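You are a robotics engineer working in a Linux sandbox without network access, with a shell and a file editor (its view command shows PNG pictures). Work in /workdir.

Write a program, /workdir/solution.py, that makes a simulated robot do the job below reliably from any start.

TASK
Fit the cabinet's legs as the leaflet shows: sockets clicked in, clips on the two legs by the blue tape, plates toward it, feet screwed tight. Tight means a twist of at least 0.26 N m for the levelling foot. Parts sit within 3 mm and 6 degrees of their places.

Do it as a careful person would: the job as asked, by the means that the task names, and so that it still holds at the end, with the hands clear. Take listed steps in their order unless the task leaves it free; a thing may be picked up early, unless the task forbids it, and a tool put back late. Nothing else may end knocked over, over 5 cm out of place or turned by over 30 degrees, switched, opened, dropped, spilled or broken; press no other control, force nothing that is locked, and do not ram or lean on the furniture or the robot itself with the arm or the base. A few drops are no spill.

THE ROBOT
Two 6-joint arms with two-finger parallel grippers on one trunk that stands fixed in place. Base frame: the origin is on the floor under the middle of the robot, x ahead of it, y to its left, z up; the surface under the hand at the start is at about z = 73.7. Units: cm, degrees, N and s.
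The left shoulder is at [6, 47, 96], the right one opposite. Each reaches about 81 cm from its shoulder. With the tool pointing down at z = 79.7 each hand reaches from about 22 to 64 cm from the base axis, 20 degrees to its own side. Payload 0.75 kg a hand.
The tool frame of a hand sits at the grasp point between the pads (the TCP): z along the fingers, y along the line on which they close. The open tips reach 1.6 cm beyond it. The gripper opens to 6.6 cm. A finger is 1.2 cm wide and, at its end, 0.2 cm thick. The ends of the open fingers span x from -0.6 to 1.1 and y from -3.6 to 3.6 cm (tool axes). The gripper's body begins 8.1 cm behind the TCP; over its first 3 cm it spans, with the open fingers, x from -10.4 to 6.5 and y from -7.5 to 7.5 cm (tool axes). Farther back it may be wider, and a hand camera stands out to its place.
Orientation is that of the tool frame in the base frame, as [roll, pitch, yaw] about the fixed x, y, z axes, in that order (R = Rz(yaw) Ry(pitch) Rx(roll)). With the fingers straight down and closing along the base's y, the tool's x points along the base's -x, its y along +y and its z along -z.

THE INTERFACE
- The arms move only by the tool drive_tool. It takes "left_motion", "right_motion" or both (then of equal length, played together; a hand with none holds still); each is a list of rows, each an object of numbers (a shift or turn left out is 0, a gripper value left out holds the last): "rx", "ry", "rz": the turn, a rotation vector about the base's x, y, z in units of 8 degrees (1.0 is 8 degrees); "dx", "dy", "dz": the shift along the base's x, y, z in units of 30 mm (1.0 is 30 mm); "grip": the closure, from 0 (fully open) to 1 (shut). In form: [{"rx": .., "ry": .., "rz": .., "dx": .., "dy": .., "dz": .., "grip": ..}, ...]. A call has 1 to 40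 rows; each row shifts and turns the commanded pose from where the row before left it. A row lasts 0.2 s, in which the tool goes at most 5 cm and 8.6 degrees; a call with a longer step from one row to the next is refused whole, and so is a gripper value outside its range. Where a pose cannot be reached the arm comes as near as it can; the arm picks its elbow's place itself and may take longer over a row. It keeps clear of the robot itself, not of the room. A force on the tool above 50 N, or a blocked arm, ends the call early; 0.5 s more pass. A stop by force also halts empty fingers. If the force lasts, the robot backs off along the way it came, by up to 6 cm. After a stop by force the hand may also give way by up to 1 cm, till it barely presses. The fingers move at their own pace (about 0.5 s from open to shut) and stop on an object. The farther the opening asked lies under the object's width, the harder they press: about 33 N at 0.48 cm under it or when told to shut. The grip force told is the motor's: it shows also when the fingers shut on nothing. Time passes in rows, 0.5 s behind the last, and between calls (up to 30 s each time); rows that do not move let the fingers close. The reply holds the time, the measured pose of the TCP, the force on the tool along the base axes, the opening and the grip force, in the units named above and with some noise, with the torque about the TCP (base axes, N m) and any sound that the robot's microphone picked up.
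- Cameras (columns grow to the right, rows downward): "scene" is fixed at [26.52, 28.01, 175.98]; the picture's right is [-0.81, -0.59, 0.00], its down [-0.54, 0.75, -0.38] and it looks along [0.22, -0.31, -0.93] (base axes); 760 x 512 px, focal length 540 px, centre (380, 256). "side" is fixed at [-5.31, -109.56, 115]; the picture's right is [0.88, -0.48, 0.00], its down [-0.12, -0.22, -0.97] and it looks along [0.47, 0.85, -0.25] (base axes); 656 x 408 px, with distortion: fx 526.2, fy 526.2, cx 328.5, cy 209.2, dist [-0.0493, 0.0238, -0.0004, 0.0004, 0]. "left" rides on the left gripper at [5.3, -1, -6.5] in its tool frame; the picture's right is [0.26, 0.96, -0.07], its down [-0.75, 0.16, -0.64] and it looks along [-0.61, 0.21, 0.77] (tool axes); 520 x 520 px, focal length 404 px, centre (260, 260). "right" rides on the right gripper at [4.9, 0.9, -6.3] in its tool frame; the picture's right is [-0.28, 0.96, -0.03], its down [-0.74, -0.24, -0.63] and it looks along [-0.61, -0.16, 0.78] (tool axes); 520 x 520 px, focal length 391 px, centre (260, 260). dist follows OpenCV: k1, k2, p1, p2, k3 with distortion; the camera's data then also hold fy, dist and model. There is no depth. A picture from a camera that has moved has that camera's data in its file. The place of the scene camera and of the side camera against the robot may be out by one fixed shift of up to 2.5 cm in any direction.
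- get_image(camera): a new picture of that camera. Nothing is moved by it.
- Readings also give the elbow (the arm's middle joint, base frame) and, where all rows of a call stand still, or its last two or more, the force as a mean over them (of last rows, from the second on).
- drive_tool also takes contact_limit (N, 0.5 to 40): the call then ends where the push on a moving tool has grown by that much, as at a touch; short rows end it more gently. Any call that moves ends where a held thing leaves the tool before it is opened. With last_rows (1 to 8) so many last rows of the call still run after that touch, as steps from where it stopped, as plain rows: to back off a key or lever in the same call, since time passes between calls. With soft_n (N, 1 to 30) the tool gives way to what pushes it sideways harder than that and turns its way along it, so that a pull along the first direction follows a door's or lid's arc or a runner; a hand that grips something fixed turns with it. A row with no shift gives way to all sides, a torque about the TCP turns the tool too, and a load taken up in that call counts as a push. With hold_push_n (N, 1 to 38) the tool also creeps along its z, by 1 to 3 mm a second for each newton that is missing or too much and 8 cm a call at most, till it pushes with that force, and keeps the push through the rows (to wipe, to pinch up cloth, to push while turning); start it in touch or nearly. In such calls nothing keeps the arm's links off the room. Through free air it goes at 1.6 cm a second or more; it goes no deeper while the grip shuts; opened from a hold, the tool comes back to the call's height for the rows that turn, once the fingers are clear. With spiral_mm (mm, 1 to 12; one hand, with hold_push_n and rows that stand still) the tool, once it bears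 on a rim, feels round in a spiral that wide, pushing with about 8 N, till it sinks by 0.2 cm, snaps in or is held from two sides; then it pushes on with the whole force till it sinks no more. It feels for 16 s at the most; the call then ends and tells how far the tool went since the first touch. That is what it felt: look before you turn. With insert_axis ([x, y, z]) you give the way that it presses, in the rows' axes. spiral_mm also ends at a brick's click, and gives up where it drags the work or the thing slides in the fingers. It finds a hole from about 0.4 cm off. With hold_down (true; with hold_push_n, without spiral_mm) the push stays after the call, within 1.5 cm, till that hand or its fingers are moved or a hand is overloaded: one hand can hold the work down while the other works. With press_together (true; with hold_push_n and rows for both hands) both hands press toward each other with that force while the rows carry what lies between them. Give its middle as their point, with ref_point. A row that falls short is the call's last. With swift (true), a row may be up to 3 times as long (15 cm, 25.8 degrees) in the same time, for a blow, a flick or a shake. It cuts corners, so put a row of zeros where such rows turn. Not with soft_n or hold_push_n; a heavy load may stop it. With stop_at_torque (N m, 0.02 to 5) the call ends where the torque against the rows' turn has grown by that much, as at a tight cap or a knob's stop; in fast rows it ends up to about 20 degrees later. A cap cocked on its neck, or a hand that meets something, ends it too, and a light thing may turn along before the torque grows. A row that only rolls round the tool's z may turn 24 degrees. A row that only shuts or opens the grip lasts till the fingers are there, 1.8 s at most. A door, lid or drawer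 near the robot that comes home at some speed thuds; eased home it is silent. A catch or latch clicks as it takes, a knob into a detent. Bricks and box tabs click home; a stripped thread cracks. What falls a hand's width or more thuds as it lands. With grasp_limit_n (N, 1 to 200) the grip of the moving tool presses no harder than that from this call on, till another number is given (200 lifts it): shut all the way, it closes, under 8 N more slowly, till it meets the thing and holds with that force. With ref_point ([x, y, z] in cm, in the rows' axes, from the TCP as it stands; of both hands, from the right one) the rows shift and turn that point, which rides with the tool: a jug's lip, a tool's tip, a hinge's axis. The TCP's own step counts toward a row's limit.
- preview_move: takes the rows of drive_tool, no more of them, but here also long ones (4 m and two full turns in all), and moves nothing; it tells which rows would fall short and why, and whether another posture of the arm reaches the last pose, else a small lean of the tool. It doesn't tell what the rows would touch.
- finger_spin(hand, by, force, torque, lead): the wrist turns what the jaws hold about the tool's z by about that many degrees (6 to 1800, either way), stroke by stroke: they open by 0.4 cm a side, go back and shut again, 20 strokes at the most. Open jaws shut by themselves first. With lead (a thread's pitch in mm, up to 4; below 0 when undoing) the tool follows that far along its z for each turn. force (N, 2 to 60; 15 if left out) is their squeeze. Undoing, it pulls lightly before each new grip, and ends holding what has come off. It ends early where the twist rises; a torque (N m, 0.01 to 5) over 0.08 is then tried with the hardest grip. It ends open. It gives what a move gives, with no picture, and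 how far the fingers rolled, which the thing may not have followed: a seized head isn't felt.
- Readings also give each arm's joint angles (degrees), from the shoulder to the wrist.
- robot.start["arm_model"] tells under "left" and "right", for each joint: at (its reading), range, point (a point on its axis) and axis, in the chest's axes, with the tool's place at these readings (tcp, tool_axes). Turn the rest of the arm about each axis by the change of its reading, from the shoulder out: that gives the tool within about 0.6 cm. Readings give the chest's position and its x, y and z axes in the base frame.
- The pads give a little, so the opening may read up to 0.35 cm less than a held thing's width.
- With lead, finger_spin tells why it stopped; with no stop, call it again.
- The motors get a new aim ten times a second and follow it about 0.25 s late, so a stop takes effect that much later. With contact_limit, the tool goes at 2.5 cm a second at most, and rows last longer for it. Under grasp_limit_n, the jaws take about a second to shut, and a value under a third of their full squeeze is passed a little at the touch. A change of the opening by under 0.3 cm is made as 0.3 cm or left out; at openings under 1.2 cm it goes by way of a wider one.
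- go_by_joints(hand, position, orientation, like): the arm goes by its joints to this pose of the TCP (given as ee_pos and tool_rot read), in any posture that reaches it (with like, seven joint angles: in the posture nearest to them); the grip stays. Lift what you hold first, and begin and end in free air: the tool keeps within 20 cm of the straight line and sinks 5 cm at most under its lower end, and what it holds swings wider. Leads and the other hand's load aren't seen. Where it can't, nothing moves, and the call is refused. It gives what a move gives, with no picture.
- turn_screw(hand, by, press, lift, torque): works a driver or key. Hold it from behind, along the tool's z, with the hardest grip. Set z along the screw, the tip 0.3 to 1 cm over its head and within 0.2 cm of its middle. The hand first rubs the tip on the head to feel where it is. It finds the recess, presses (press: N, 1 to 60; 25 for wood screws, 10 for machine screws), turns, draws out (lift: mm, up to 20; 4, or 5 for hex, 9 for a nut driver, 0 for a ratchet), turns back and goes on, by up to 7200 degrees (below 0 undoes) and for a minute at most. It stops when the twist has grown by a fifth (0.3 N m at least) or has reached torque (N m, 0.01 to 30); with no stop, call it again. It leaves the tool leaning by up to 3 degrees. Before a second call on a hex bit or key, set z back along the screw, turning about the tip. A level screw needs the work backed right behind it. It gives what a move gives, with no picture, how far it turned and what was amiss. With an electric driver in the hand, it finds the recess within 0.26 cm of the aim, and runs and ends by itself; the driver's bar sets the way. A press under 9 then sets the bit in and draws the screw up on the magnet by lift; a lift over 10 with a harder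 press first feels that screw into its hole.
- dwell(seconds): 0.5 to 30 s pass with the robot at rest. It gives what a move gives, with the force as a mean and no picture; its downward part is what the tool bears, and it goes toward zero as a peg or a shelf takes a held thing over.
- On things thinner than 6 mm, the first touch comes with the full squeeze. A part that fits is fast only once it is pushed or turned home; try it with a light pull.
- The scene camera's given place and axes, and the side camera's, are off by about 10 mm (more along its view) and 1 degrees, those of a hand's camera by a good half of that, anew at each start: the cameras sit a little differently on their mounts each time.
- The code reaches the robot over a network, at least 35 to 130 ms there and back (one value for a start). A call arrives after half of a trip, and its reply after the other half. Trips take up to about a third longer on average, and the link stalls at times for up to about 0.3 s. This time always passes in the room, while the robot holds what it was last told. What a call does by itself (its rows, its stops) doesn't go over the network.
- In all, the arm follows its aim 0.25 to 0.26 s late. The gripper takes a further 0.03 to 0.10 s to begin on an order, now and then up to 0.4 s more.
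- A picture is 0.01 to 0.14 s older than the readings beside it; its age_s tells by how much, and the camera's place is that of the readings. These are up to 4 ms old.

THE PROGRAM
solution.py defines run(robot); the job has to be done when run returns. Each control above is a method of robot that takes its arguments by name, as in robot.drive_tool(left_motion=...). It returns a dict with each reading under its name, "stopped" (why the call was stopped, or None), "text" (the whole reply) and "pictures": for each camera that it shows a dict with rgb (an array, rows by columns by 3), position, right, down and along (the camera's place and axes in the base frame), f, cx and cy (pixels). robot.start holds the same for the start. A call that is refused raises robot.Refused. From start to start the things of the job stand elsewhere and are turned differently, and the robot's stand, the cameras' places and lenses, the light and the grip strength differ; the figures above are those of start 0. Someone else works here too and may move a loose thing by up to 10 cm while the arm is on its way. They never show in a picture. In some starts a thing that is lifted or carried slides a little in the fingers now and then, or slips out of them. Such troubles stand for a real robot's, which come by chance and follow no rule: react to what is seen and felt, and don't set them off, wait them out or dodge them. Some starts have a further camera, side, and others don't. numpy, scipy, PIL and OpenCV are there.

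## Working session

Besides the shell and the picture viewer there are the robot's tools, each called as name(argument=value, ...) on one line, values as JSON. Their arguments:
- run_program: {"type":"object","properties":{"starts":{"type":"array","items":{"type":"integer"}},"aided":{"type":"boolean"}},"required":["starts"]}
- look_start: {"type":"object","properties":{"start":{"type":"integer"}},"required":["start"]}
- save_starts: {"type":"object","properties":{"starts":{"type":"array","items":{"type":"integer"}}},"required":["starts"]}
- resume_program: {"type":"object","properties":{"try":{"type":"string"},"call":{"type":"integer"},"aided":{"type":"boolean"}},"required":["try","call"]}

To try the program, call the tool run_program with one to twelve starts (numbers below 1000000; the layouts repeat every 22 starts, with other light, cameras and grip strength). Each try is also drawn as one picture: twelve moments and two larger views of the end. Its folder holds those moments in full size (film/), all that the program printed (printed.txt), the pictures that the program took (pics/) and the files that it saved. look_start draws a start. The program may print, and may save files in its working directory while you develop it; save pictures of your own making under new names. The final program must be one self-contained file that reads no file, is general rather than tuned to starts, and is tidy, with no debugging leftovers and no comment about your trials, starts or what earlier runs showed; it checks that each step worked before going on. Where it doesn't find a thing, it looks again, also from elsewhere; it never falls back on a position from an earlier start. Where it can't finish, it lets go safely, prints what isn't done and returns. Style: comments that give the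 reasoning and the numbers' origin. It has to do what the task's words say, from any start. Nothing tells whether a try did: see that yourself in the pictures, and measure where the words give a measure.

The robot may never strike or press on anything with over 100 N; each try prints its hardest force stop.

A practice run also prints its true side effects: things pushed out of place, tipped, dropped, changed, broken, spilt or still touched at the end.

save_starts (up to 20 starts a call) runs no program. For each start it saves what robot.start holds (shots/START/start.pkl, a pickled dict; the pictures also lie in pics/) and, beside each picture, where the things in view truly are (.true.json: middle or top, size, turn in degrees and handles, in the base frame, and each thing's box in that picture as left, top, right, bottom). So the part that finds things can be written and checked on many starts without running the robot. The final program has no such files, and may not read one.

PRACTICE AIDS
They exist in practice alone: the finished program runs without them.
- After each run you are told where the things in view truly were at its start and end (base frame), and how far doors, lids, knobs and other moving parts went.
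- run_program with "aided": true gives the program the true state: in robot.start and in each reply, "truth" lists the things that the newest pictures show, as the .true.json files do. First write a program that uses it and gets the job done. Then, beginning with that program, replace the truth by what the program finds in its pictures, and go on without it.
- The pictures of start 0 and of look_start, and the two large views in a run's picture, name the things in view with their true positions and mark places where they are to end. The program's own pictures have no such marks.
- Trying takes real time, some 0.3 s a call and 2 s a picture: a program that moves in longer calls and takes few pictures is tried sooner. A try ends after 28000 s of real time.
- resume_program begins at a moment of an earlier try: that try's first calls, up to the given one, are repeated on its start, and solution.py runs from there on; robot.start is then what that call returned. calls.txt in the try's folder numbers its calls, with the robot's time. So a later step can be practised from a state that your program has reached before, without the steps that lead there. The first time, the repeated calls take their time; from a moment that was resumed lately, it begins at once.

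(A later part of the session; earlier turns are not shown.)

```bash
cd /workdir && cat src/70_handling.py
```

```text
# ---------------------------------------------------------------------------
# Handling the parts
# ---------------------------------------------------------------------------

# Heights on each kind: where the pads should bear, and how low the fingertips may come
# (clear of the socket's flange, and of what the clip and the foot lie on).
GRIPS = {"socket": (1.75, 0.75), "leg": (4.0, 2.5), "clip": (1.05, 0.35), "foot": (0.95, 0.3)}
LEEWAY = 2.0  # how much wider than a part the fingers open
# The push (N) that tries whether a part has found its hole, and how far it then sinks at least;
# on the rim it reads 0.25 at most. The socket's pegs are tight, and the foot soon meets its thread.
ENTRY = {"socket": (16.0, 0.35), "leg": (9.0, 0.38), "clip": (8.0, 0.35), "foot": (7.0, 0.2)}
LEANS = np.arange(0.0, 46.0, 4.0)
AZIMUTHS = np.arange(-180.0, 180.0, 10.0)
ATTITUDES = np.array([frame(axes=leaning(azimuth, lean)) for lean in LEANS for azimuth in AZIMUTHS])


def grasps(thing, attitudes=ATTITUDES):
    """Tool poses that hold an upright part. The fingers always close level, so a lean doesn't tip it."""
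    bearing, lowest = np.array(GRIPS[thing.kind]) * thing.shape.scale
    poses, fingers = attitudes.copy(), attitudes[..., :3, 2]
    beyond = (bearing - lowest - 0.6 * norm(fingers[..., :2], axis=-1)) / -fingers[..., 2]
    poses[..., :3, 3] = carry(thing.pose, UP * bearing) + fingers * (beyond - FINGER_REACH)[..., None]
    return poses


def righting_grasps(part):
    """Tool poses that hold a fallen part by its widest round, closing along the line that it is tilted about;
    and with each, the part's pose in the tool's frame."""
    bearing = part.bodies[0].mean(axis=0)
    height = bearing[2] - np.vstack(part.bodies)[:, 2].min() - 0.35  # the fingertips stay off what it lies on
    spins, tools, loads = range(0, 360, 30 if tilt_of(part.pose) > 165 else 360), [], []
    for spin, side, lean in itertools.product(spins, (-90, 90), range(-48, 49, 4)):
        pose = spun(part.pose, heading(part.pose[2]) - 90 + spin)
        axes = leaning(yaw_of(pose) + side, lean)
        beyond = min((height - 0.6 * norm(axes[:2, 2])) / -axes[2, 2], 0.8)
        tools.append(frame(bearing + axes[:, 2] * (beyond - FINGER_REACH), axes))
        loads.append(inv(tools[-1]) @ pose)
    return np.array(tools), loads


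def alike(thing):
    """The poses in which the part would sit just the same."""
    return np.array([spun(thing.pose, turn) for turn in range(0, 360, thing.shape.period or 15)])


class Hands(Bench):
    # Planning

    def grasp_costs(self, arm, part, goal=None):
        """All grasps of the part, and their strain at the pick and, if there is one, at the goal."""
        poses = grasps(part)
        lift = frame(UP * 2.5)  # the way out of a hole or into one must be in reach, too
        costs = arm.strain(lift @ poses)
        if part.kind == "clip":  # the fingers must miss the plate's corners, which a lean brings nearer
            skew = np.abs(poses[:, :3, 1] @ part.pose[:3, 1])
            costs += np.where(skew + 0.4 * norm(poses[:, :2, 2], axis=1) < 0.42, 3 * skew ** 2, np.inf)
        if part.kind == "leg":  # the tenon has to show: inside the picture, and not behind the leg's own rim
            cameras = poses @ arm.mount
            rays = unit(carry(part.pose, -UP * part.shape.stem) - cameras[:, :3, 3])
            above = np.degrees(np.arcsin(arm.upper_ray[1]) - np.arcsin((rays * cameras[:, :3, 1]).sum(axis=1)))
            aslant = np.degrees(np.arccos(-rays[:, 2]))
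            costs += (np.maximum(above + 8, 0) + 0.4 * np.maximum(28 - aslant, 0)) * (0.1 if goal is None else 1.0)
        if goal is not None:
            lift = frame(UP * (self.way_in(part.kind) + 0.5))
            costs += 1.5 * arm.strain((lift @ alike(goal) @ inv(part.pose))[:, None] @ poses).min(axis=0)
        return poses, costs

    def easiest(self, part, poses, costs, places):
        """(cost, index) of the best tool pose that has room for holding the part at its place."""
        best = np.inf, 0
        for i in np.argsort(costs):
            if costs[i] >= best[0]:
                break
            room = self.room(poses[i], part.shape.waist + LEEWAY, places[i])
            if room > 0.1:
                best = min(best, (costs[i] + 4 * max(1.0 - room, 0), i))
        return best

    def best_grasp(self, arm, part, goal=None, later=0.0):
        """(cost, tool pose) of the easiest grasp, with its later costs; the cost is infinite if there is none."""
        poses, costs = self.grasp_costs(arm, part, goal)
        cost, i = self.easiest(part, poses, costs + later, [part.place] * len(poses))
        return cost, poses[i]

    def way_in(self, kind):
        """How far a part sinks from its first touch to its seat."""
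        return self.shapes["leg"].height if kind == "clip" else self.shapes[kind].stem

    def tool_for(self, arm, goal):
        """The easiest tool pose that brings the load to the goal, or to a pose that is as good."""
        poses = alike(goal) @ inv(arm.load.pose)
        costs = arm.strain(frame(UP * 0.5) @ poses, 140, spare=0)
        if np.isinf(costs.min()):
            raise Trouble(f"the {goal.kind} can't be brought there as it is held")
        return poses[costs.argmin()]

    # Picking and setting down

    def close_look(self, arm, part, grasp):
        """Looks at a loose part from just over its grasp; if it isn't there, from higher up."""
        for distance, radius, least in ((12.5, 1.5, 0.55), (30.0, 13.0, 0.8)):
            seen = self.sight(self.look_at(arm, part, grasp[:3, :3], distance), part, radius, least)
            if seen:
                if norm(seen.middle - part.middle) > 2 and part.sunk and seen.sunk:
                    break  # its block may have been moved, with all the others in it
                if part.kind == "socket" and not seen.fallen:
                    seen.pose = spun(seen.pose, quarter_turns(seen, part))
                log("  look", distance, seen.place - part.place, seen)  #DEV
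                return seen if radius < 2 else self.settled(seen)
        self.loose.remove(part)
        raise Trouble(f"the {part.kind} isn't where it was")

    def take_hold(self, arm, part, grasp):
        """From above the part: down round it, and shut."""
        above = raised(grasp, part.shape.height - GRIPS[part.kind][1] * self.scale + 0.8)
        arm.move(raised(above, max(arm.tool[2, 3] - above[2, 3], 0)), above, pace=2.5, grip=part.shape.waist + LEEWAY)
        arm.settle(above, 0.15, tries=3)
        arm.move(grasp, pace=1.0)
        if not arm.settle(grasp, 0.07, tries=4):
            arm.settle(grasp, 0.2, tries=3)
        log("  round", arm, grasp)  #DEV
        arm.confirm(grasp, 0.5, f"the fingers don't get round the {part.kind}")
        self.shut_on(arm, part)

    def shut_on(self, arm, part):
        arm.set_grip(0)
        if not self.holds(arm, part):
            trouble = Missing if arm.gap < part.shape.waist else Trouble
            arm.set_grip(OPENING)
            raise trouble(f"the fingers missed the {part.kind}")

    @staticmethod
    def holds(arm, part):
        width = 2 * part.shape.radius if part.fallen else part.shape.waist
        return -0.55 < arm.gap - width < 0.25  # the pads give by up to 0.35

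    def pick(self, arm, part, goal=None, later=0.0):
        for _ in range(4):
            part = self.stand_up(part)
            cost, grasp = self.best_grasp(arm, part, goal, later)
            if np.isinf(cost):
                break
            seen = self.close_look(arm, part, grasp)
            near = norm(seen.place - part.place) < 2 and not seen.fallen
            turn = abs(wrap(yaw_of(seen.pose) - yaw_of(part.pose))) if part.kind == "clip" else 0
            part.pose, part.sunk = seen.pose, seen.sunk
            grasp = grasps(part, grasp)
            if near and turn < 8 and arm.slack(raised(grasp, 2.5)) > 0:
                self.take_hold(arm, part, grasp)
                pose = inv(arm.tool) @ part.pose
                pose[1, 3] -= carry(pose, UP * GRIPS[part.kind][0] * self.scale)[1]  # the fingers centre it
                self.lift(arm, part, pose)
                return
        raise Trouble(f"the {arm.side} hand can't get at the {part.kind}")

    def lift(self, arm, part, pose):
        """Lifts the part that the fingers have shut on, and that has this pose in the tool's frame."""
        self.loose.remove(part)
        arm.load = Thing(part.shape, pose, sunk=False)
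        arm.relax()
        above = raised(arm.tool, 2.5)
        arm.move(above, pace=0.6)
        log("  lifted", part.kind, part.sunk, arm, above)  #DEV
        if part.sunk:  # a stem that is twisted in its hole jams and brings the block along; this sets it free
            arm.play(arm.track([turned(above, part.place, 5 * toward(angle)[1]) for angle in range(0, 721, 45)]))
            log("  freed", part.kind, arm, above)  #DEV
        self.check_load(arm)

    @staticmethod
    def let_go(arm):
        arm.relax()
        here, arm.load = arm.tool, None
        arm.set_grip(arm.gap + LEEWAY - 0.3)
        arm.move(raised(here, 3.0), arm.eased(raised(here, 6.0)), pace=1.5)

    def stands(self, kind, taker, goal=None, tilts=()):
        """The poses in which a part can be stood on the panel, or laid at these tilts, and their costs to the taker."""
        poses, costs = [], []
        for x, y in itertools.product((-7.5, -5, -2.5, 0, 2.5, 5, 7.5), (-10, -7, -3, 0, 3, 7)):
            place = carry(self.panel.pose, np.array([x, y, 0]) * self.scale)
            part = self.standing(kind, place, yaw_of(self.panel.pose))
            if near_any(part, self.parts(), 8):
                continue
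            for turn in range(0, 360, 15):
                poses.append(spun(part.pose, turn))
                if turn < (part.shape.period or 1):
                    costs.append(self.best_grasp(taker, part.at(poses[-1]), goal)[0] + self.hazard(place))
                else:
                    costs.append(costs[-(part.shape.period or 15) // 15])
            # Laid down, it costs more than any strain; least where the next go is easiest,
            # which is in the panel's middle, with its top pointing just past the shoulder.
            for tilt, turn in itertools.product(tilts, range(-180, 180, 15)):
                poses.append(self.standing(kind, place, taker.outward(place) - 90 + turn, tilt).pose)
                costs.append(15 + tilt / 3 + abs(abs(turn) - 30) / 10 + norm([x, y]) / 2)
        if not poses:
            raise Trouble(f"there is no place to stand the {kind}")
        return np.array(poses), np.array(costs)

    def table_stands(self, kind):
        """The like on the bare table, no farther out than the boards show it to go."""
        ends = [board.place[1] + side * 10 for board in self.boards for side in (-1, 1)]
        places = [carry(self.edge, np.array([x, y, 0.0])) for x in range(4, 30, 3) for y in range(-60, 61, 3)]
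        parts = [self.standing(kind, place, 0) for place in places
                 if min(ends) < place[1] < max(ends) and all(board.outside(place) > 4 for board in self.boards)]
        poses = [spun(part.pose, turn) for part in parts if not near_any(part, self.parts(), 8)
                 for turn in range(0, 360, 15)]
        return np.reshape(poses, (-1, 4, 4)), np.array([self.hazard(pose[:3, 3]) for pose in poses])

    def unload(self, arm):
        """Frees a hand: upright on the panel if it gets there with this hold, else on the table, else laid down."""
        on_panel = self.stands(arm.load.kind, arm, tilts=RESTS[arm.load.kind][1:])
        on_table = self.table_stands(arm.load.kind)
        self.set_down(arm, (np.r_[on_panel[0], on_table[0]], np.r_[on_panel[1], on_table[1] + 10]))

    def best_stand(self, arm, load, stands):
        """(cost, tool pose) for setting this load down in the best of these poses."""
        tools = stands[0] @ inv(load.pose)
        costs = np.where(tools[:, 2, 2] < -0.6, arm.strain(frame(UP) @ tools), np.inf)  # a lean of 53 degrees at most
        cost, i = self.easiest(load, tools, costs + stands[1], stands[0][:, :3, 3])
        return cost, tools[i]

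    def set_down(self, arm, stands):
        cost, tool = self.best_stand(arm, arm.load, stands)
        if np.isinf(cost):
            raise Trouble(f"there is no place to stand the {arm.load.kind}")
        part = arm.load.at(tool @ arm.load.pose)
        if part.fallen:
            self.travel(arm, raised(tool, 3.0))
        else:  # on its narrow stem it has to be set plumb
            with contextlib.suppress(Unseen):  # once it is down, it can be looked at from elsewhere
                self.look_with_load(arm, tool, part.place - UP * part.shape.stem)
            axis = tool[:3, :3] @ arm.load.pose[:3, 2]
            axes = rot(np.degrees(np.cross(axis, UP))) @ tool[:3, :3]
            tool = frame(part.place - axes @ arm.load.place, axes)
            if np.isinf(arm.strain(tool, 140, spare=0)):
                raise Trouble(f"the {part.kind} can't be set down there as it is held")
        arm.move(raised(tool, 2.0), raised(tool, 0.4), pace=2.0)
        arm.settle(raised(tool, 0.4), 0.1, tries=3)
        arm.move(raised(tool, -0.1), pace=0.2)
        arm.push(raised(tool, -0.1), 2.0)
        log("  down", arm, tool)  #DEV
        # A part that has slid in the fingers touches early; a gap of more than that is air.
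        arm.confirm(tool, 1.5, f"the {part.kind} doesn't come down to the panel")
        self.loose.append(self.settled(part.at(arm.tool @ arm.load.pose)))
        self.let_go(arm)
        return self.loose[-1]

    def stand_up(self, part):
        """Stands a fallen part on the panel. The hand takes it leaning one way and sets it down leaning the other,
        which rights it by up to 100 degrees; so it may take several goes."""
        for _ in range(7):
            if not part.fallen:
                return part
            tilts = [tilt for tilt in RESTS[part.kind] if 0 < tilt < tilt_of(part.pose) + 14]
            (poses, loads), offers = righting_grasps(part), []
            for arm in self.arms:
                stands, costs = self.stands(part.kind, arm, tilts=tilts), arm.strain(frame(UP * 2.5) @ poses)
                for i in np.flatnonzero(np.isfinite(costs)):
                    costs[i] += self.best_stand(arm, part.at(loads[i]), stands)[0]
                offers.append((*self.easiest(part, poses, costs, [part.place] * len(poses)), arm, stands))
            cost, i, arm, stands = min(offers, key=lambda offer: offer[0])
            log("  righting", part, cost, arm.side)  #DEV
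            if np.isinf(cost):
                break
            seen = self.close_look(arm, part, poses[i])
            turn = np.degrees(np.cross(part.pose[:3, 2], seen.pose[:3, 2]))[2]
            grasp = upright(seen.middle, turn) @ frame(-part.middle) @ poses[i]
            as_planned = norm(seen.middle - part.middle) < 2 and seen.pose[:3, 2] @ part.pose[:3, 2] > 0.98
            part.pose, part.sunk = seen.pose, seen.sunk
            if as_planned:
                self.travel(arm, raised(grasp, 6.0))
                self.take_hold(arm, part, grasp)
                self.lift(arm, part, loads[i])
                part = self.set_down(arm, stands)
        raise Trouble(f"the fallen {part.kind} can't be stood up")

    def hand_over(self, giver, part, taker, goal):
        """Stands a part on the panel where, and turned so that, the taker can best bring it to the goal."""
        stands = self.stands(part.kind, taker, goal)
        # It has to be set down with the same lean as it is picked with.
        later = [self.best_stand(giver, part.at(inv(grasp) @ part.pose), stands)[0]
                 for grasp in grasps(part)[::len(AZIMUTHS)]]
        self.pick(giver, part, later=np.repeat(later, len(AZIMUTHS)))
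        return self.set_down(giver, stands)

    # Fitting

    def aim_load(self, arm, corner):
        """The tool pose at which the load first touches its hole. Both are taken from one picture,
        so that what is left of the arm's errors drops out."""
        kind = arm.load.kind
        mouth = raised(self.seat(kind, corner), self.way_in(kind))
        goal = arm.load.at(self.panel.pose @ mouth)
        view, panel = self.look_with_load(arm, self.tool_for(arm, goal), goal.place - UP * goal.shape.stem)
        # While the panel is pushed back, the clips' plates creep toward its middle by 2 or 3 degrees.
        lead = 1.3 * np.sign(CORNERS[corner][0]) if kind == "clip" else 0
        goal = upright(carry(panel, mouth[:3, 3]), yaw_of(panel) + lead)
        if kind == "foot" and "clip" in self.fitted[corner]:
            self.sway(view, panel, "clip", corner)
        if kind in ("clip", "foot"):
            goal = shifted(goal, self.sway(view, panel, "leg", corner))
        return self.tool_for(arm, arm.load.at(goal))

    def sway(self, view, panel, kind, corner):
        """Checks that a leg or clip, which only stands in its place, is still there; gives how far its top is off."""
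        part = self.fitted[corner][kind].at(panel @ self.seat(kind, corner))
        others = [other for other in self.parts() if other.kind != kind]
        fit = Fit(view, part, (0.05, 0.05, 0.03, 1.5, 1.5, 6.0 if kind == "clip" else 0.1), others=others)
        log(" ", kind, "top", fit, fit.thing.top - part.top)  #DEV
        # After a setback, it has just had a look of its own.
        if fit.support < 0.35 and fit.count > 20 and not self.setbacks:
            raise Trouble(f"the {kind} isn't to be seen in its place")
        return (fit.thing.top - part.top) * (fit.support > 0.6)

    @staticmethod
    def sunk_by(arm, touch):
        """How far the load has gone down since the tool had the pose of the first touch."""
        return (carry(touch, arm.load.place) - carry(arm.tool, arm.load.place))[2]

    @staticmethod
    def wiggle(arm, pose, radius, twist, force):
        """Bears down while the load goes once round a small circle and twists to and fro."""
        centre = carry(pose, arm.load.place)
        circle = [turned(shifted(pose, toward(angle) * radius), centre, twist * toward(2 * angle)[1])
                  for angle in range(0, 421, 30)]
        arm.play(arm.track(circle + [pose], force))

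    def feel_in(self, arm, touch):
        """Sets the load on its hole and slides it in growing circles until it sinks. Tells whether it did.

        It slides under 4 N: more would drag the loose panel or swing the part in the fingers."""
        force, depth = ENTRY[arm.load.kind]
        twist = 30 if arm.load.kind == "leg" else 12  # degrees for each cm of radius; a leg's turn is hard to see
        arm.move(raised(touch, 2.0), raised(touch, 0.35), pace=2.0)
        arm.settle(raised(touch, 0.35), 0.05, carry(arm.load.pose, -UP * arm.load.shape.stem))
        arm.move(raised(touch, -0.05), pace=0.2)
        log("  touch", arm, touch)  #DEV
        for radius in (0.0, 0.08, 0.16, 0.24, 0.32):
            if radius:
                self.wiggle(arm, raised(touch, -self.sunk_by(arm, touch)), radius, twist * radius, 3.5)
            arm.push(raised(touch, -self.sunk_by(arm, touch)), force)
            log("  circle", radius, arm, touch)  #DEV
            if self.sunk_by(arm, touch) > depth:
                return True
        return False

    def press_home(self, arm, touch, firmly=False):
        """Pushes the entered load down to its seat, a socket until it clicks. Tells whether it got there."""
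        kind, way, force = arm.load.kind, self.way_in(arm.load.kind), 3.0
        # A part that binds would throw the soft arm sideways, so the aim is never far ahead of it.
        while kind != "socket" and force < 16 and (before := self.sunk_by(arm, touch)) < way - 0.4:
            arm.move(raised(touch, -before - (0.5 if before < 3.5 else 0.8)), pace=0.5)
            if self.sunk_by(arm, touch) < before + 0.12:
                force += 1.5
                self.wiggle(arm, raised(touch, -before - 0.1), 0.1, 6.0 if kind == "clip" else 2.0, force)
            log("  down", force, arm, touch)  #DEV
        # The socket's snap takes up to 32 N, and the joints' friction reads as some newtons more.
        # Under that much, a hand that leans by over 15 degrees cocks the socket; so it leaves that to a new grasp.
        for force in range(18, 70 if firmly or tilt_of(touch) > 165 else 30, 5) if kind == "socket" else (4, 9):
            if self.clicked() or arm.reading("force")[2] > 41:
                break
            arm.push(frame(arm.tool[:3, 3] - UP * 0.05, touch[:3, :3]), force)
            log("  press", force, arm, raised(touch, -way), self.link.heard)  #DEV
        return self.clicked() if kind == "socket" else -0.3 < self.sunk_by(arm, touch) - way < 0.45

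    def clicked(self):
        return any(sound in self.link.heard for sound in ("snap", "click"))

    def check_seat(self, arm, kind, corner, axes):
        """Looks at a part on its corner, notes its pose, and returns how far it is off: x, y, z, tilt, turn."""
        view, seat = self.look_at(arm, self.stack(corner)[kind], axes), self.seat(kind, corner)
        panel = self.see_panel(view)
        part = self.fitted[corner].pop(kind)
        turns = {"foot": FLUTE_TURNS, "clip": range(-32, 33, 8)}.get(kind, [0])
        # Once let go, it may have dropped to its seat.
        poses = [panel @ spun(pose, turn) for pose in (part.pose, seat) for turn in turns]
        hidden = view.mask(view.cover + bodies_of(other for other in self.parts() if other.top[2] > poses[0][2, 3] + 1))
        poses += peaks(view, [part.at(pose) for pose in poses], grid(1.0, 0.1), 3.5, hidden, 1)
        fit = max((Fit(view, part.at(pose), (0.3, 0.3, 0.3, 1.5, 1.5, 6.0), reaches, self.parts())
                   for pose in poses for reaches in ((14, 8, 5, 3, 3), (5, 3, 3))), key=lambda fit: fit.closeness)
        log("  seat", fit, to_six(inv(panel @ seat) @ fit.pose), fit.thing)  #DEV
        if fit.support < 0.55:
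            self.fitted[corner][kind] = part
            return np.full(5, np.inf)
        self.fitted[corner][kind] = part.at(inv(panel) @ fit.pose)
        off = inv(panel @ seat) @ fit.pose
        return np.r_[off[:3, 3], tilt_of(off), wrap(yaw_of(off)) if kind == "clip" else 0]

    def insert(self, arm, corner):
        """Brings the load onto its corner; a foot only into the mouth of its thread."""
        kind = arm.load.kind
        for count in range(3):
            if count == 2 and kind == "socket":  # its pegs are hidden, and may lie the other way
                arm.load.pose = spun(arm.load.pose, 90)
            touch, home = self.aim_load(arm, corner), False
            self.link.heard = ""
            try:
                home = self.feel_in(arm, touch) and (kind == "foot" or self.press_home(arm, touch))
            finally:
                # A part that is well in stays there, whatever has happened: it would pull up what it is in.
                if home or self.sunk_by(arm, touch) > 0.55:
                    self.leave_load(arm, corner)
            if not arm.load:
                return
            arm.relax()
            arm.move(raised(touch, 1.5), pace=0.3)
        raise Trouble(f"the {kind} doesn't go in")

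    def leave_load(self, arm, corner):
        """Notes that the load is now on the corner, and that the panel has gone along with it."""
        pose, kind, arm.load = arm.tool @ arm.load.pose, arm.load.kind, None
        off = (pose - self.panel.pose @ self.seat(kind, corner))[:3, 3]
        self.note_panel(shifted(self.panel.pose, off))
        # If it seems lower than its seat, the fingers have slid down on it.
        self.fitted[corner][kind] = Thing(self.shapes[kind], inv(self.panel.pose) @ raised(pose, max(-off[2], 0)))
```

```bash
cd /workdir && cat src/80_job.py
```

```text
# ---------------------------------------------------------------------------
# The job
# ---------------------------------------------------------------------------

PITCH = 0.3  # of the foot's thread, cm a turn
# Twists as read at the wrist (N m). BARELY_TIGHT is the 0.26 asked for, the wrist's own friction (up to 0.19)
# and a little more. A foot takes up to 0.56 over its last 20 degrees; TIGHT shows that it has come to its stop.
BARELY_TIGHT, TIGHT = 0.48, 0.62
# N, for each hand, as a foot comes home. Even at a friction of 0.2, that holds the panel against 0.65 N m.
HOLD_DOWN = 12.0
PLUMB_REACH = 56.5  # from the shoulder, at which a plumb hand can still turn a foot
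MOST_TURN = 24  # of the panel, which keeps this turn; a thing may end turned by 30 degrees
NEAR_HOME = 3.4  # how near the panel is put back to where it lay; a thing may end 5 cm out of place
FRONT = ("front left", "front right")


class Job(Hands):
    def __init__(self, robot):
        super().__init__(robot)
        self.home = None  # the panel's pose at the start

    # Sliding the panel

    def stretch(self, poses):
        """How far the corners lie from their arms' shoulders at these panel poses, at the worst."""
        spans = [(poses @ self.seat("socket", corner))[..., :2, 3] - self.arm_for(corner).shoulder[:2]
                 for corner in CORNERS]
        return norm(spans, axis=-1).max(axis=0)

    def free_way(self, start, goal, margin):
        """Whether the panel can slide straight from start to goal without coming near anything."""
        rims = [along(slab(block.pose, *BOARDS[name][:2] * self.scale), 0.5)[0] for name, block in self.blocks.items()]
        rims += [body for part in self.loose if self.panel.outside(part.place) > 0 for body in part.bodies]
        points = np.vstack(rims + [np.zeros((1, 3))])
        gaps = [self.panel.at(between(start, goal, share)).outside(points).min() for share in np.linspace(0, 1, 9)]
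        return min(gaps) > min(margin, gaps[0] - 0.2)

    def effort(self, poses, start):
        """How far the panel's corners move between start and these poses, at the most."""
        corners = np.c_[slab(np.eye(4), *PANEL[:2] * self.scale), np.ones(4)].T
        return norm((poses - start) @ corners, axis=-2).max(axis=-1)

    def inside_edge(self, poses, points):
        """How far these points of the panel are on the table's side of its edge, at the least."""
        return np.min([(inv(self.edge) @ poses @ frame(point))[:, 0, 3] for point in points], axis=0)

    def from_home(self, poses):
        return norm((poses - self.home)[..., :3, 3], axis=-1)

    def pushed_home(self, start, azimuth, margin):
        """Where a straight push toward this azimuth of the panel had best end. The push from the front
        also has to bring its corners back over the table."""
        poses = np.array([start @ frame(toward(azimuth) * length) for length in np.arange(0, 24, 0.5)])
        costs = self.from_home(poses)
        if azimuth == 90:
            costs += 2 * np.maximum(0.5 - self.inside_edge(poses, slab(np.eye(4), *PANEL[:2] * self.scale)), 0)
        return next(poses[i] for i in np.argsort(costs) if self.free_way(start, poses[i], margin))

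    def near_pose(self):
        """Where the corners are best in reach. A place from which one straight push brings the panel
        home again is worth 3 cm of reach."""
        poses = np.array([shifted(turned(self.home, self.home[:3, 3], turn), shift)
                          for turn in range(-MOST_TURN, MOST_TURN + 1, 3) for shift in grid(24, 1.0)])
        # The front holes, where the pressing is done, stay over the table.
        poses = poses[self.inside_edge(poses, [self.seat("socket", corner)[:3, 3] for corner in FRONT]) > 0.5]
        costs = np.maximum(self.stretch(poses), PLUMB_REACH - 1) + 0.05 * self.effort(poses, self.panel.pose)
        least, best = self.stretch(self.panel.pose), self.panel.pose
        for i in np.argsort(costs):
            if costs[i] < least and self.free_way(self.panel.pose, poses[i], 1.1):
                cost = costs[i] + 3 * (self.from_home(self.pushed_home(poses[i], 90, 0.7)) > NEAR_HOME)
                if cost < least:
                    least, best = cost, poses[i]
        log("slide", to_six(self.panel.pose), to_six(best), self.stretch(best))  #DEV
        return best

    def draw_near(self):
        """The back corners lie up to 76 cm from the shoulders, too far to work at; so both hands
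        draw the panel in by its front sockets."""
        self.survey()
        goal, holds = self.near_pose(), []
        if self.stretch(self.panel.pose) < max(self.stretch(goal) + 1, PLUMB_REACH):
            return
        for arm, corner in zip(self.arms, FRONT):
            poses = grasps(self.stack(corner)["socket"])
            # Square to the panel, the two hands (15 cm wide, 25 cm apart) are clear of each other.
            skew = np.abs(poses[:, :3, 1] @ self.panel.pose[:3, 1])
            costs = np.where(skew < 0.3, arm.strain(poses) + arm.strain(goal @ inv(self.panel.pose) @ poses), np.inf)
            if np.isinf(costs.min()):
                raise Trouble("the panel is out of reach")
            self.fly(arm, raised(poses[costs.argmin()], 6.0), OPENING)
            self.see_panel(self.view(arm))
            socket = self.stack(corner)["socket"]
            self.take_hold(arm, socket, grasps(socket, poses[costs.argmin()]))
            arm.relax()
            holds.append(inv(self.panel.pose) @ arm.tool)
        start, aim = self.panel.pose, goal
        for _ in range(3):  # the soft arms trail by a centimetre or two, so what is left is added on
            count = int(min(self.effort(aim, start) / 0.8 + 3, 40))
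            way = [between(start, aim, share) for share in np.linspace(0, 1, count)]
            rows = [arm.rows(arm.track([pose @ hold for pose in way], 1.5)) for arm, hold in zip(self.arms, holds)]
            if self.link.call("drive_tool", left_motion=rows[0], right_motion=rows[1])["stopped"]:
                self.arms[0].command = self.arms[1].command = None
                raise Stopped("the panel doesn't slide")
            left, right = (arm.tool[:3, 3] for arm in self.arms)
            yaw = heading(right - left) - heading((holds[1] - holds[0])[:3, 3])
            self.note_panel(upright((left + right - rot_z(yaw) @ (holds[0] + holds[1])[:3, 3]) / 2, yaw))
            log("  slid", to_six(inv(goal) @ self.panel.pose), *self.arms)  #DEV
            left_over = self.effort(self.panel.pose, goal)
            if left_over < 0.6:
                break
            start, aim = aim, between(aim, goal @ inv(self.panel.pose) @ aim, min(1, 2 / left_over))
        for arm in self.arms:
            arm.relax()
        for arm in self.arms:
            self.let_go(arm)

    def put_back(self):
        """Pushes the panel back by its edges. A pull on the legs would lever their sockets out."""
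        self.survey()
        for azimuth in (90, 0, 180) * 2:  # a block may be in the way of one push until another is made
            far = self.from_home(self.panel.pose) > 4.6
            length = norm((self.pushed_home(self.panel.pose, azimuth, 0.5) - self.panel.pose)[:3, 3])
            # A push from the side tends to turn the clips, so it is made only if needed.
            if (far and length > 0.9 or azimuth == 90 and length > 1.9) and self.shove(azimuth, length):
                self.survey()
        if self.from_home(self.panel.pose) > 5:
            raise Trouble("the panel doesn't go all the way back")

    def shove(self, azimuth, length):
        """Pushes on the middle of an edge, if a hand gets there. With both open fingers bearing, it goes straight."""
        ahead, size = toward(azimuth), PANEL * self.scale
        edge = -ahead * (np.abs(ahead) @ size + 0.6) - UP * (size[2] - 0.3)  # a pushing hand rides 0.4 cm high

        def way(panel, first_lean, last_lean):
            return np.array([panel @ frame(edge + ahead * go, leaning(azimuth, lean)) @ frame(-UP * FINGER_REACH)
                             for go, lean in np.linspace((-0.8, first_lean), (length, last_lean), 6)])

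        offers = [(np.inf, None, None)]
        for arm, leans in itertools.product(self.arms, itertools.product(range(-20, 41, 5), repeat=2)):
            poses = way(self.panel.pose, *leans)
            touching = [poses[0], shifted(poses[-1], -length * self.panel.pose[:3, :3] @ ahead)]
            cost = arm.strain(poses).max() + abs(leans[1] - leans[0]) / 20
            if np.isfinite(cost):
                room = min(self.room(pose, OPENING, self.panel.place - 5 * UP) for pose in touching)
                offers.append((cost + 4 * max(1 - room, 0) if room > 0.25 else np.inf, arm, leans))
        cost, arm, leans = min(offers, key=lambda offer: offer[0])
        if np.isinf(cost):
            return False
        log("  shove", azimuth, length, arm.side, leans)  #DEV
        self.travel(arm, raised(way(self.panel.pose, *leans)[0], 8.0), OPENING)
        poses = way(self.see_panel(self.view(arm)), *leans)
        arm.move(poses[0], pace=1.5)
        arm.settle(poses[0], 0.1, tries=3)
        # Faster than 0.5 cm a second the panel chatters, which turns the clips.
        line, forward = np.array(arm.path(poses[1:], 0.1)), self.panel.pose[:3, :3] @ ahead
        # It slides at 3 to 15 N, and the soft arm trails by up to 0.6 cm for each newton that it isn't led by.
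        reached, force = 0, 3.0
        while norm((line[-1] - line[reached])[:3, 3]) > 0.7 and force < 22:
            stage = line[reached:reached + 30]
            arm.play(arm.track(stage, force, forward))
            log("  shoved", force, arm, stage[-1])  #DEV
            force += (stage[-1] - arm.tool)[:3, 3] @ forward / 0.6
            reached = norm((line - arm.tool)[:, :3, 3], axis=1).argmin()
        arm.relax()
        here = shifted(arm.tool, -forward)
        arm.move(here, raised(here, 3.0), pace=1.0)
        self.note_panel(self.panel.pose @ frame(ahead * length))
        return True

    # Screwing

    @staticmethod
    def swing(arm, pose, axis, sense):
        """How far the hand can carry on round a plumb axis from this pose. The wrist's stop is at 175 degrees."""
        angles = np.arange(0, 330, 4.0)
        twist = arm.wound(pose, axis) + sense * angles
        possible = np.isfinite(arm.strain(np.array([turned(pose, axis, sense * a) for a in angles]), 180))
        return angles[max(np.argmin(possible & (sense * twist < 160)) - 1, 0)]

    def best_stroke(self, arm, foot):
        """The grasp from which the longest stroke begins, and its length.

        Out of plumb reach, a leaning hand circles the foot."""
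        best = None, 20
        for lean in (0, 10, 15, 20, 25, 30, 35):
            middle = raised(grasps(foot, frame(axes=leaning(arm.outward(foot.place), lean))), -0.3)
            half = min(self.swing(arm, middle, foot.place, sense) for sense in (1, -1))
            half = half if lean == 0 else min(half, 60)
            if 2 * half > best[1] + 8:
                best = turned(middle, foot.place, half), 2 * half
        if best[0] is None:
            raise Trouble("the foot is out of reach")
        return best

    def stroke(self, arm, foot, length, seat_level):
        """One clockwise stroke with the foot in the fingers. It ends early, and tells so, where the twist rises."""
        start, lead, angles = arm.tool, PITCH * self.scale / 360, [3.0]
        while angles[-1] < length:
            # The stop comes 0.25 s late and the twist grows by 0.15 N m a degree, so the end is taken slowly.
            angles.append(angles[-1] + (7.5 if foot.place[2] - seat_level - angles[-1] * lead > 0.22 else 3.0))
        poses, met = [raised(turned(start, foot.place, -angle), -angle * lead) for angle in angles], False
        while poses and not met:
            near = foot.place[2] + (poses[:22][-1] - start)[2, 3] < seat_level + 0.22
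            try:
                arm.play(arm.track(poses[:22], HOLD_DOWN if near else 3.0), stop_at_torque=0.2)
                poses, met = poses[22:], arm.twist > 0.3  # a rise in a call's last moment doesn't stop it
            except Stopped:
                met = True
        foot.pose = shifted(foot.pose, carry(arm.tool @ inv(start), foot.place) - foot.place)
        log("  stroke", (heading(start[:3, 1]) - heading(arm.tool[:3, 1]) + 10) % 360 - 10, foot.place - [0, 0, seat_level], arm, met)  #DEV
        return met

    def turn_back(self, arm, foot):
        """Opens, swings back round the foot to where a stroke begins, shuts, and tells its length."""
        if arm.command is None:
            arm.set_grip(OPENING)
            arm.jump(arm.tool)
        else:
            arm.relax()
            arm.set_grip(OPENING)
        here, (start, length) = arm.tool, self.best_stroke(arm, foot)
        back = arm.wound(start, foot.place) - arm.wound(here, foot.place)
        way = [turned(between(here, turned(start, foot.place, -back), min(3 * share, 1)), foot.place, back * share)
               for share in np.linspace(0, 1, int(abs(back) / 16) + 3)]
        arm.play(arm.track(way + [start]), swift=True)
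        arm.settle(start, 0.08, tries=3)
        self.shut_on(arm, foot)
        return length

    def twist_tight(self, arm, foot):
        """Turns on by single degrees, and tells whether the foot got tight."""
        start, twists, tight = arm.tool, [], False
        while not tight and len(twists) < 36 and self.holds(arm, foot):
            arm.play(arm.track([turned(start, foot.place, -len(twists) - 1)], HOLD_DOWN))
            twists.append(arm.twist)
            tight = twists[-1] >= TIGHT or np.sum(np.array(twists) >= BARELY_TIGHT) > 20  # the pads may slip
        log("  twists", np.array(twists), arm, start)  #DEV
        # The twist has jammed the tenon in its socket; back in the middle of its play, the leg stands free.
        here = arm.tool
        arm.play(arm.track([turned(here, foot.place, angle) for angle in (1.5, 3.0, 4.0)], 6.0))
        return tight

    def hold_panel(self, corner):
        """Bears down on the leg at this corner, if it has one. By its own weight, the panel may turn with a foot."""
        arm, kind = self.arm_for(corner), "foot" if "foot" in self.fitted[corner] else "leg"
        arm.jump(arm.tool)  # a stop of the other arm takes back this one's command, too
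        if (kind, corner) not in self.done:
            return
        part, (cost, grasp) = self.stack(corner)[kind], self.second_grasp(arm, kind, corner)
        if np.isfinite(cost) and not self.holds(arm, part):
            grasp = raised(grasp, 1.5 * (kind == "leg"))  # well clear of the clip
            self.fly(arm, raised(grasp, 6.0), OPENING)
            self.take_hold(arm, part, grasp)
            arm.relax()
        if self.holds(arm, part):
            arm.push(arm.tool, HOLD_DOWN)
        log("  holding", arm)  #DEV

    def screw(self, arm, corner):
        """Screws down the foot that the fingers are shut on, stroke by stroke, until it is tight."""
        foot, opposite = self.stack(corner)["foot"], FRONT["left" in corner]
        self.hold_panel(opposite)
        axis = carry(self.panel.pose, self.seat("foot", corner)[:3, 3])
        length = self.swing(arm, arm.tool, foot.place, -1)
        turns = (foot.place[2] - axis[2]) / (PITCH * self.scale) + 2  # it can't take more
        while turns > 0:
            turns -= length / 360
            met = self.stroke(arm, foot, length, axis[2])
            if not self.holds(arm, foot):
                break
            axis[:2] += 0.5 * (foot.place - axis)[:2]  # the panel may creep
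            foot.pose = upright([*axis[:2], max(foot.place[2], axis[2] - 0.1)], 0)
            self.fitted[corner]["foot"] = foot.at(inv(self.panel.pose) @ foot.pose)
            length = self.turn_back(arm, foot)
            if met:
                self.hold_panel(opposite)
                if self.twist_tight(arm, foot):
                    log("  letting go", self.arm_for(opposite))  #DEV
                    self.let_go(self.arm_for(opposite))
                    return
                length = self.turn_back(arm, foot)  # or else the next stroke would end at the wrist's stop
        raise Trouble("the foot doesn't get tight")

    # The steps

    def fetch(self, kind, corner):
        """Gets a part of this kind into the hand that serves the corner."""
        arm = self.arm_for(corner)
        goal = Thing(self.shapes[kind], self.panel.pose @ self.seat(kind, corner))
        parts = [self.stand_up(part) for part in [p for p in self.loose if p.kind == kind] or [self.search(kind)]]
        cost, part = min(((self.best_grasp(arm, part, goal)[0], part) for part in parts), key=lambda pair: pair[0])
        if cost > 9:  # as much as a lean of 35 degrees at both ends
            givers = [self.nearer_arm(part.place) for part in parts]
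            offers = [(self.best_grasp(giver, part)[0], giver, part) for giver, part in zip(givers, parts)]
            # The awkward ones are handed over; that leaves the easy ones for the arm that fits them itself.
            cost, giver, part = min(offers, key=lambda offer: abs(offer[0] - 3.5))
            if np.isinf(cost):
                raise Trouble(f"no {kind} is within reach")
            part = self.hand_over(giver, part, arm, goal)
        self.pick(arm, part, goal)

    def sits(self, arm, kind, corner):
        """Looks whether a part sits as it should; if it can be, from where it would be taken hold of again."""
        cost, grasp = self.second_grasp(arm, kind, corner)
        axes = grasp[:3, :3] if np.isfinite(cost) else leaning(arm.outward(grasp[:3, 3]), 0)
        x, y, z, tilt, turn = self.check_seat(arm, kind, corner, axes)
        if kind == "socket":
            return self.clicked()
        # The task allows 0.3 cm and 6 degrees. Sideways, a part that is down is held more closely than it is seen.
        return norm([x, y]) < 1.2 and z < 0.3 and tilt < 3.5 and abs(turn) < 3.5

    def second_grasp(self, arm, kind, corner):
        part = self.stack(corner)[kind]
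        # Under a foot, which is wider, the fingers have to come in aslant.
        least = 32 if kind != "foot" and "foot" in self.fitted[corner] else 0
        later = np.repeat(np.where(LEANS < least, np.inf, 0), len(AZIMUTHS))
        return self.best_grasp(arm, part, part.at(self.panel.pose @ self.seat(kind, corner)), later)

    def straighten(self, arm, kind, corner):
        """Works a part that sits high, askew or turned down onto its seat."""
        part, (cost, grasp) = self.stack(corner)[kind], self.second_grasp(arm, kind, corner)
        if np.isinf(cost):
            raise Trouble(f"the {kind} is out of reach")
        self.travel(arm, raised(grasp, 6.0), OPENING)
        try:
            self.take_hold(arm, part, grasp)
        except Missing:
            del self.fitted[corner][kind]
            raise
        arm.relax()
        seat = self.panel.pose @ self.seat(kind, corner)
        seat = upright([*part.place[:2], seat[2, 3]], yaw_of(seat if kind == "clip" else part.pose))
        arm.load, height = Thing(part.shape, inv(arm.tool) @ part.pose, sunk=False), part.place[2] - seat[2, 3]
        if kind != "foot" and height > self.way_in(kind) - 0.35:  # it only stands on its hole
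            del self.fitted[corner][kind]
            arm.move(raised(arm.tool, 2.5), pace=0.6)
            self.insert(arm, corner)
            return
        try:
            tool = raised(seat, height) @ inv(arm.load.pose)
            arm.move(tool, pace=0.2)
            self.wiggle(arm, tool, 0.1, 1.5, 4.0)
            if kind == "foot":  # if it is high because its socket has come up, this clicks that in again
                for force in (12, 22, 32):
                    arm.push(arm.tool, force)
                arm.relax()
            else:
                self.press_home(arm, raised(seat, self.way_in(kind)) @ inv(arm.load.pose), firmly=True)
        finally:
            self.leave_load(arm, corner)

    def fit(self, kind, corner):
        """Fits a part, or puts right the one that is there."""
        if self.setbacks and kind not in self.fitted[corner]:  # someone may have moved the loose parts under it
            for under in ("leg", "clip"):
                if (under, corner) in PLAN[:PLAN.index((kind, corner))]:
                    self.fit(under, corner)
        arm, self.link.heard = self.arm_for(corner), self.link.heard if kind == "socket" else ""
        # That a foot is tight doesn't show, so it is always tried.
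        right = kind in self.fitted[corner] and self.sits(arm, kind, corner) and kind != "foot"
        for _ in range(3):
            if right:
                break
            self.done.discard((kind, corner))
            if kind in self.fitted[corner]:
                self.straighten(arm, kind, corner)
            else:
                self.fetch(kind, corner)
                self.insert(arm, corner)
            if kind == "foot":
                self.screw(arm, corner)
            self.let_go(arm)
            right = self.sits(arm, kind, corner)
        if not right:
            raise Trouble(f"the {kind} doesn't sit right")
        self.fitted[corner][kind].pose = self.seat(kind, corner)
        self.done.add((kind, corner))

    def recover(self):
        """After any trouble: frees the hands, looks at everything anew, sets down what they hold,
        and stands up what they have lost."""
        lost = []
        for arm in self.arms:
            if arm.command is not None:
                arm.relax()
            if not arm.load:
                arm.set_grip(OPENING)
            arm.back_off()
            if arm.load and arm.empty:
                lost.append((arm.load.kind, arm.tool[:3, 3]))
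                arm.load = None
        if self.panel:
            self.survey()
        for arm in self.arms:
            if arm.load:
                self.unload(arm)
        for kind, place in lost:
            if self.missing(kind) > 0:
                self.stand_up(self.search(kind, place))

    def attempt(self, what, action, *arguments, tries=4):
        """Does a step, again after trouble. Tells whether it worked."""
        for _ in range(tries):
            log("==", what, _)  #DEV
            try:
                if self.setbacks:
                    self.recover()
                action(*arguments)
                self.setbacks = 0
                return True
            except (Trouble, self.link.robot.Refused, ValueError) as trouble:  # the last from a fit with no data
                print(f"{what}: {trouble}")
                self.setbacks += 1
        return False

    def work(self):
        for arm in self.arms:
            arm.jump(arm.tool)
        if self.attempt("calibrating", self.calibrate) and self.attempt("looking round", self.survey):
            self.home = self.panel.pose
            self.assemble()

    def assemble(self):
        for kind, corner in PLAN:
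            if (kind, corner) in self.done:  #DEV
                continue  #DEV
            if kind != "socket" and ("socket" if kind == "leg" else "leg", corner) not in self.done:
                continue
            if (kind, corner) == PLAN[2] and self.done >= set(PLAN[:2]):
                self.attempt("drawing the panel near", self.draw_near)
            self.attempt(f"{corner} {kind}", self.fit, kind, corner, tries=6)
        self.attempt("putting the panel back", self.put_back, tries=6)
        for corner in FRONT:  # the clips are loose on their legs, and may have turned since
            if ("clip", corner) in self.done:
                self.attempt(f"{corner} clip", self.fit, "clip", corner)


# The front sockets come first, as they are the handles for sliding the panel. Otherwise each
# step begins on the side where its parts lie, and at the back, so that the hand needn't reach over.
PLAN = ([("socket", corner) for corner in CORNERS]
        + [("leg", corner) for corner in ("back right", "front right", "back left", "front left")]
        + [("clip", corner) for corner in FRONT]
        + [("foot", corner) for corner in ("back right", "front right", "back left", "front left")])


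def run(robot):
    job = Job(robot)
    job.work()
    job.attempt("clearing the hands", job.park, tries=2)
    undone = [f"{corner} {kind}" for kind, corner in PLAN if (kind, corner) not in job.done]
    if job.home is not None and job.from_home(job.panel.pose) > 5:
        undone.append("putting the panel back")
    print("Not done: " + ", ".join(undone) if undone else "All legs are fitted.")
```

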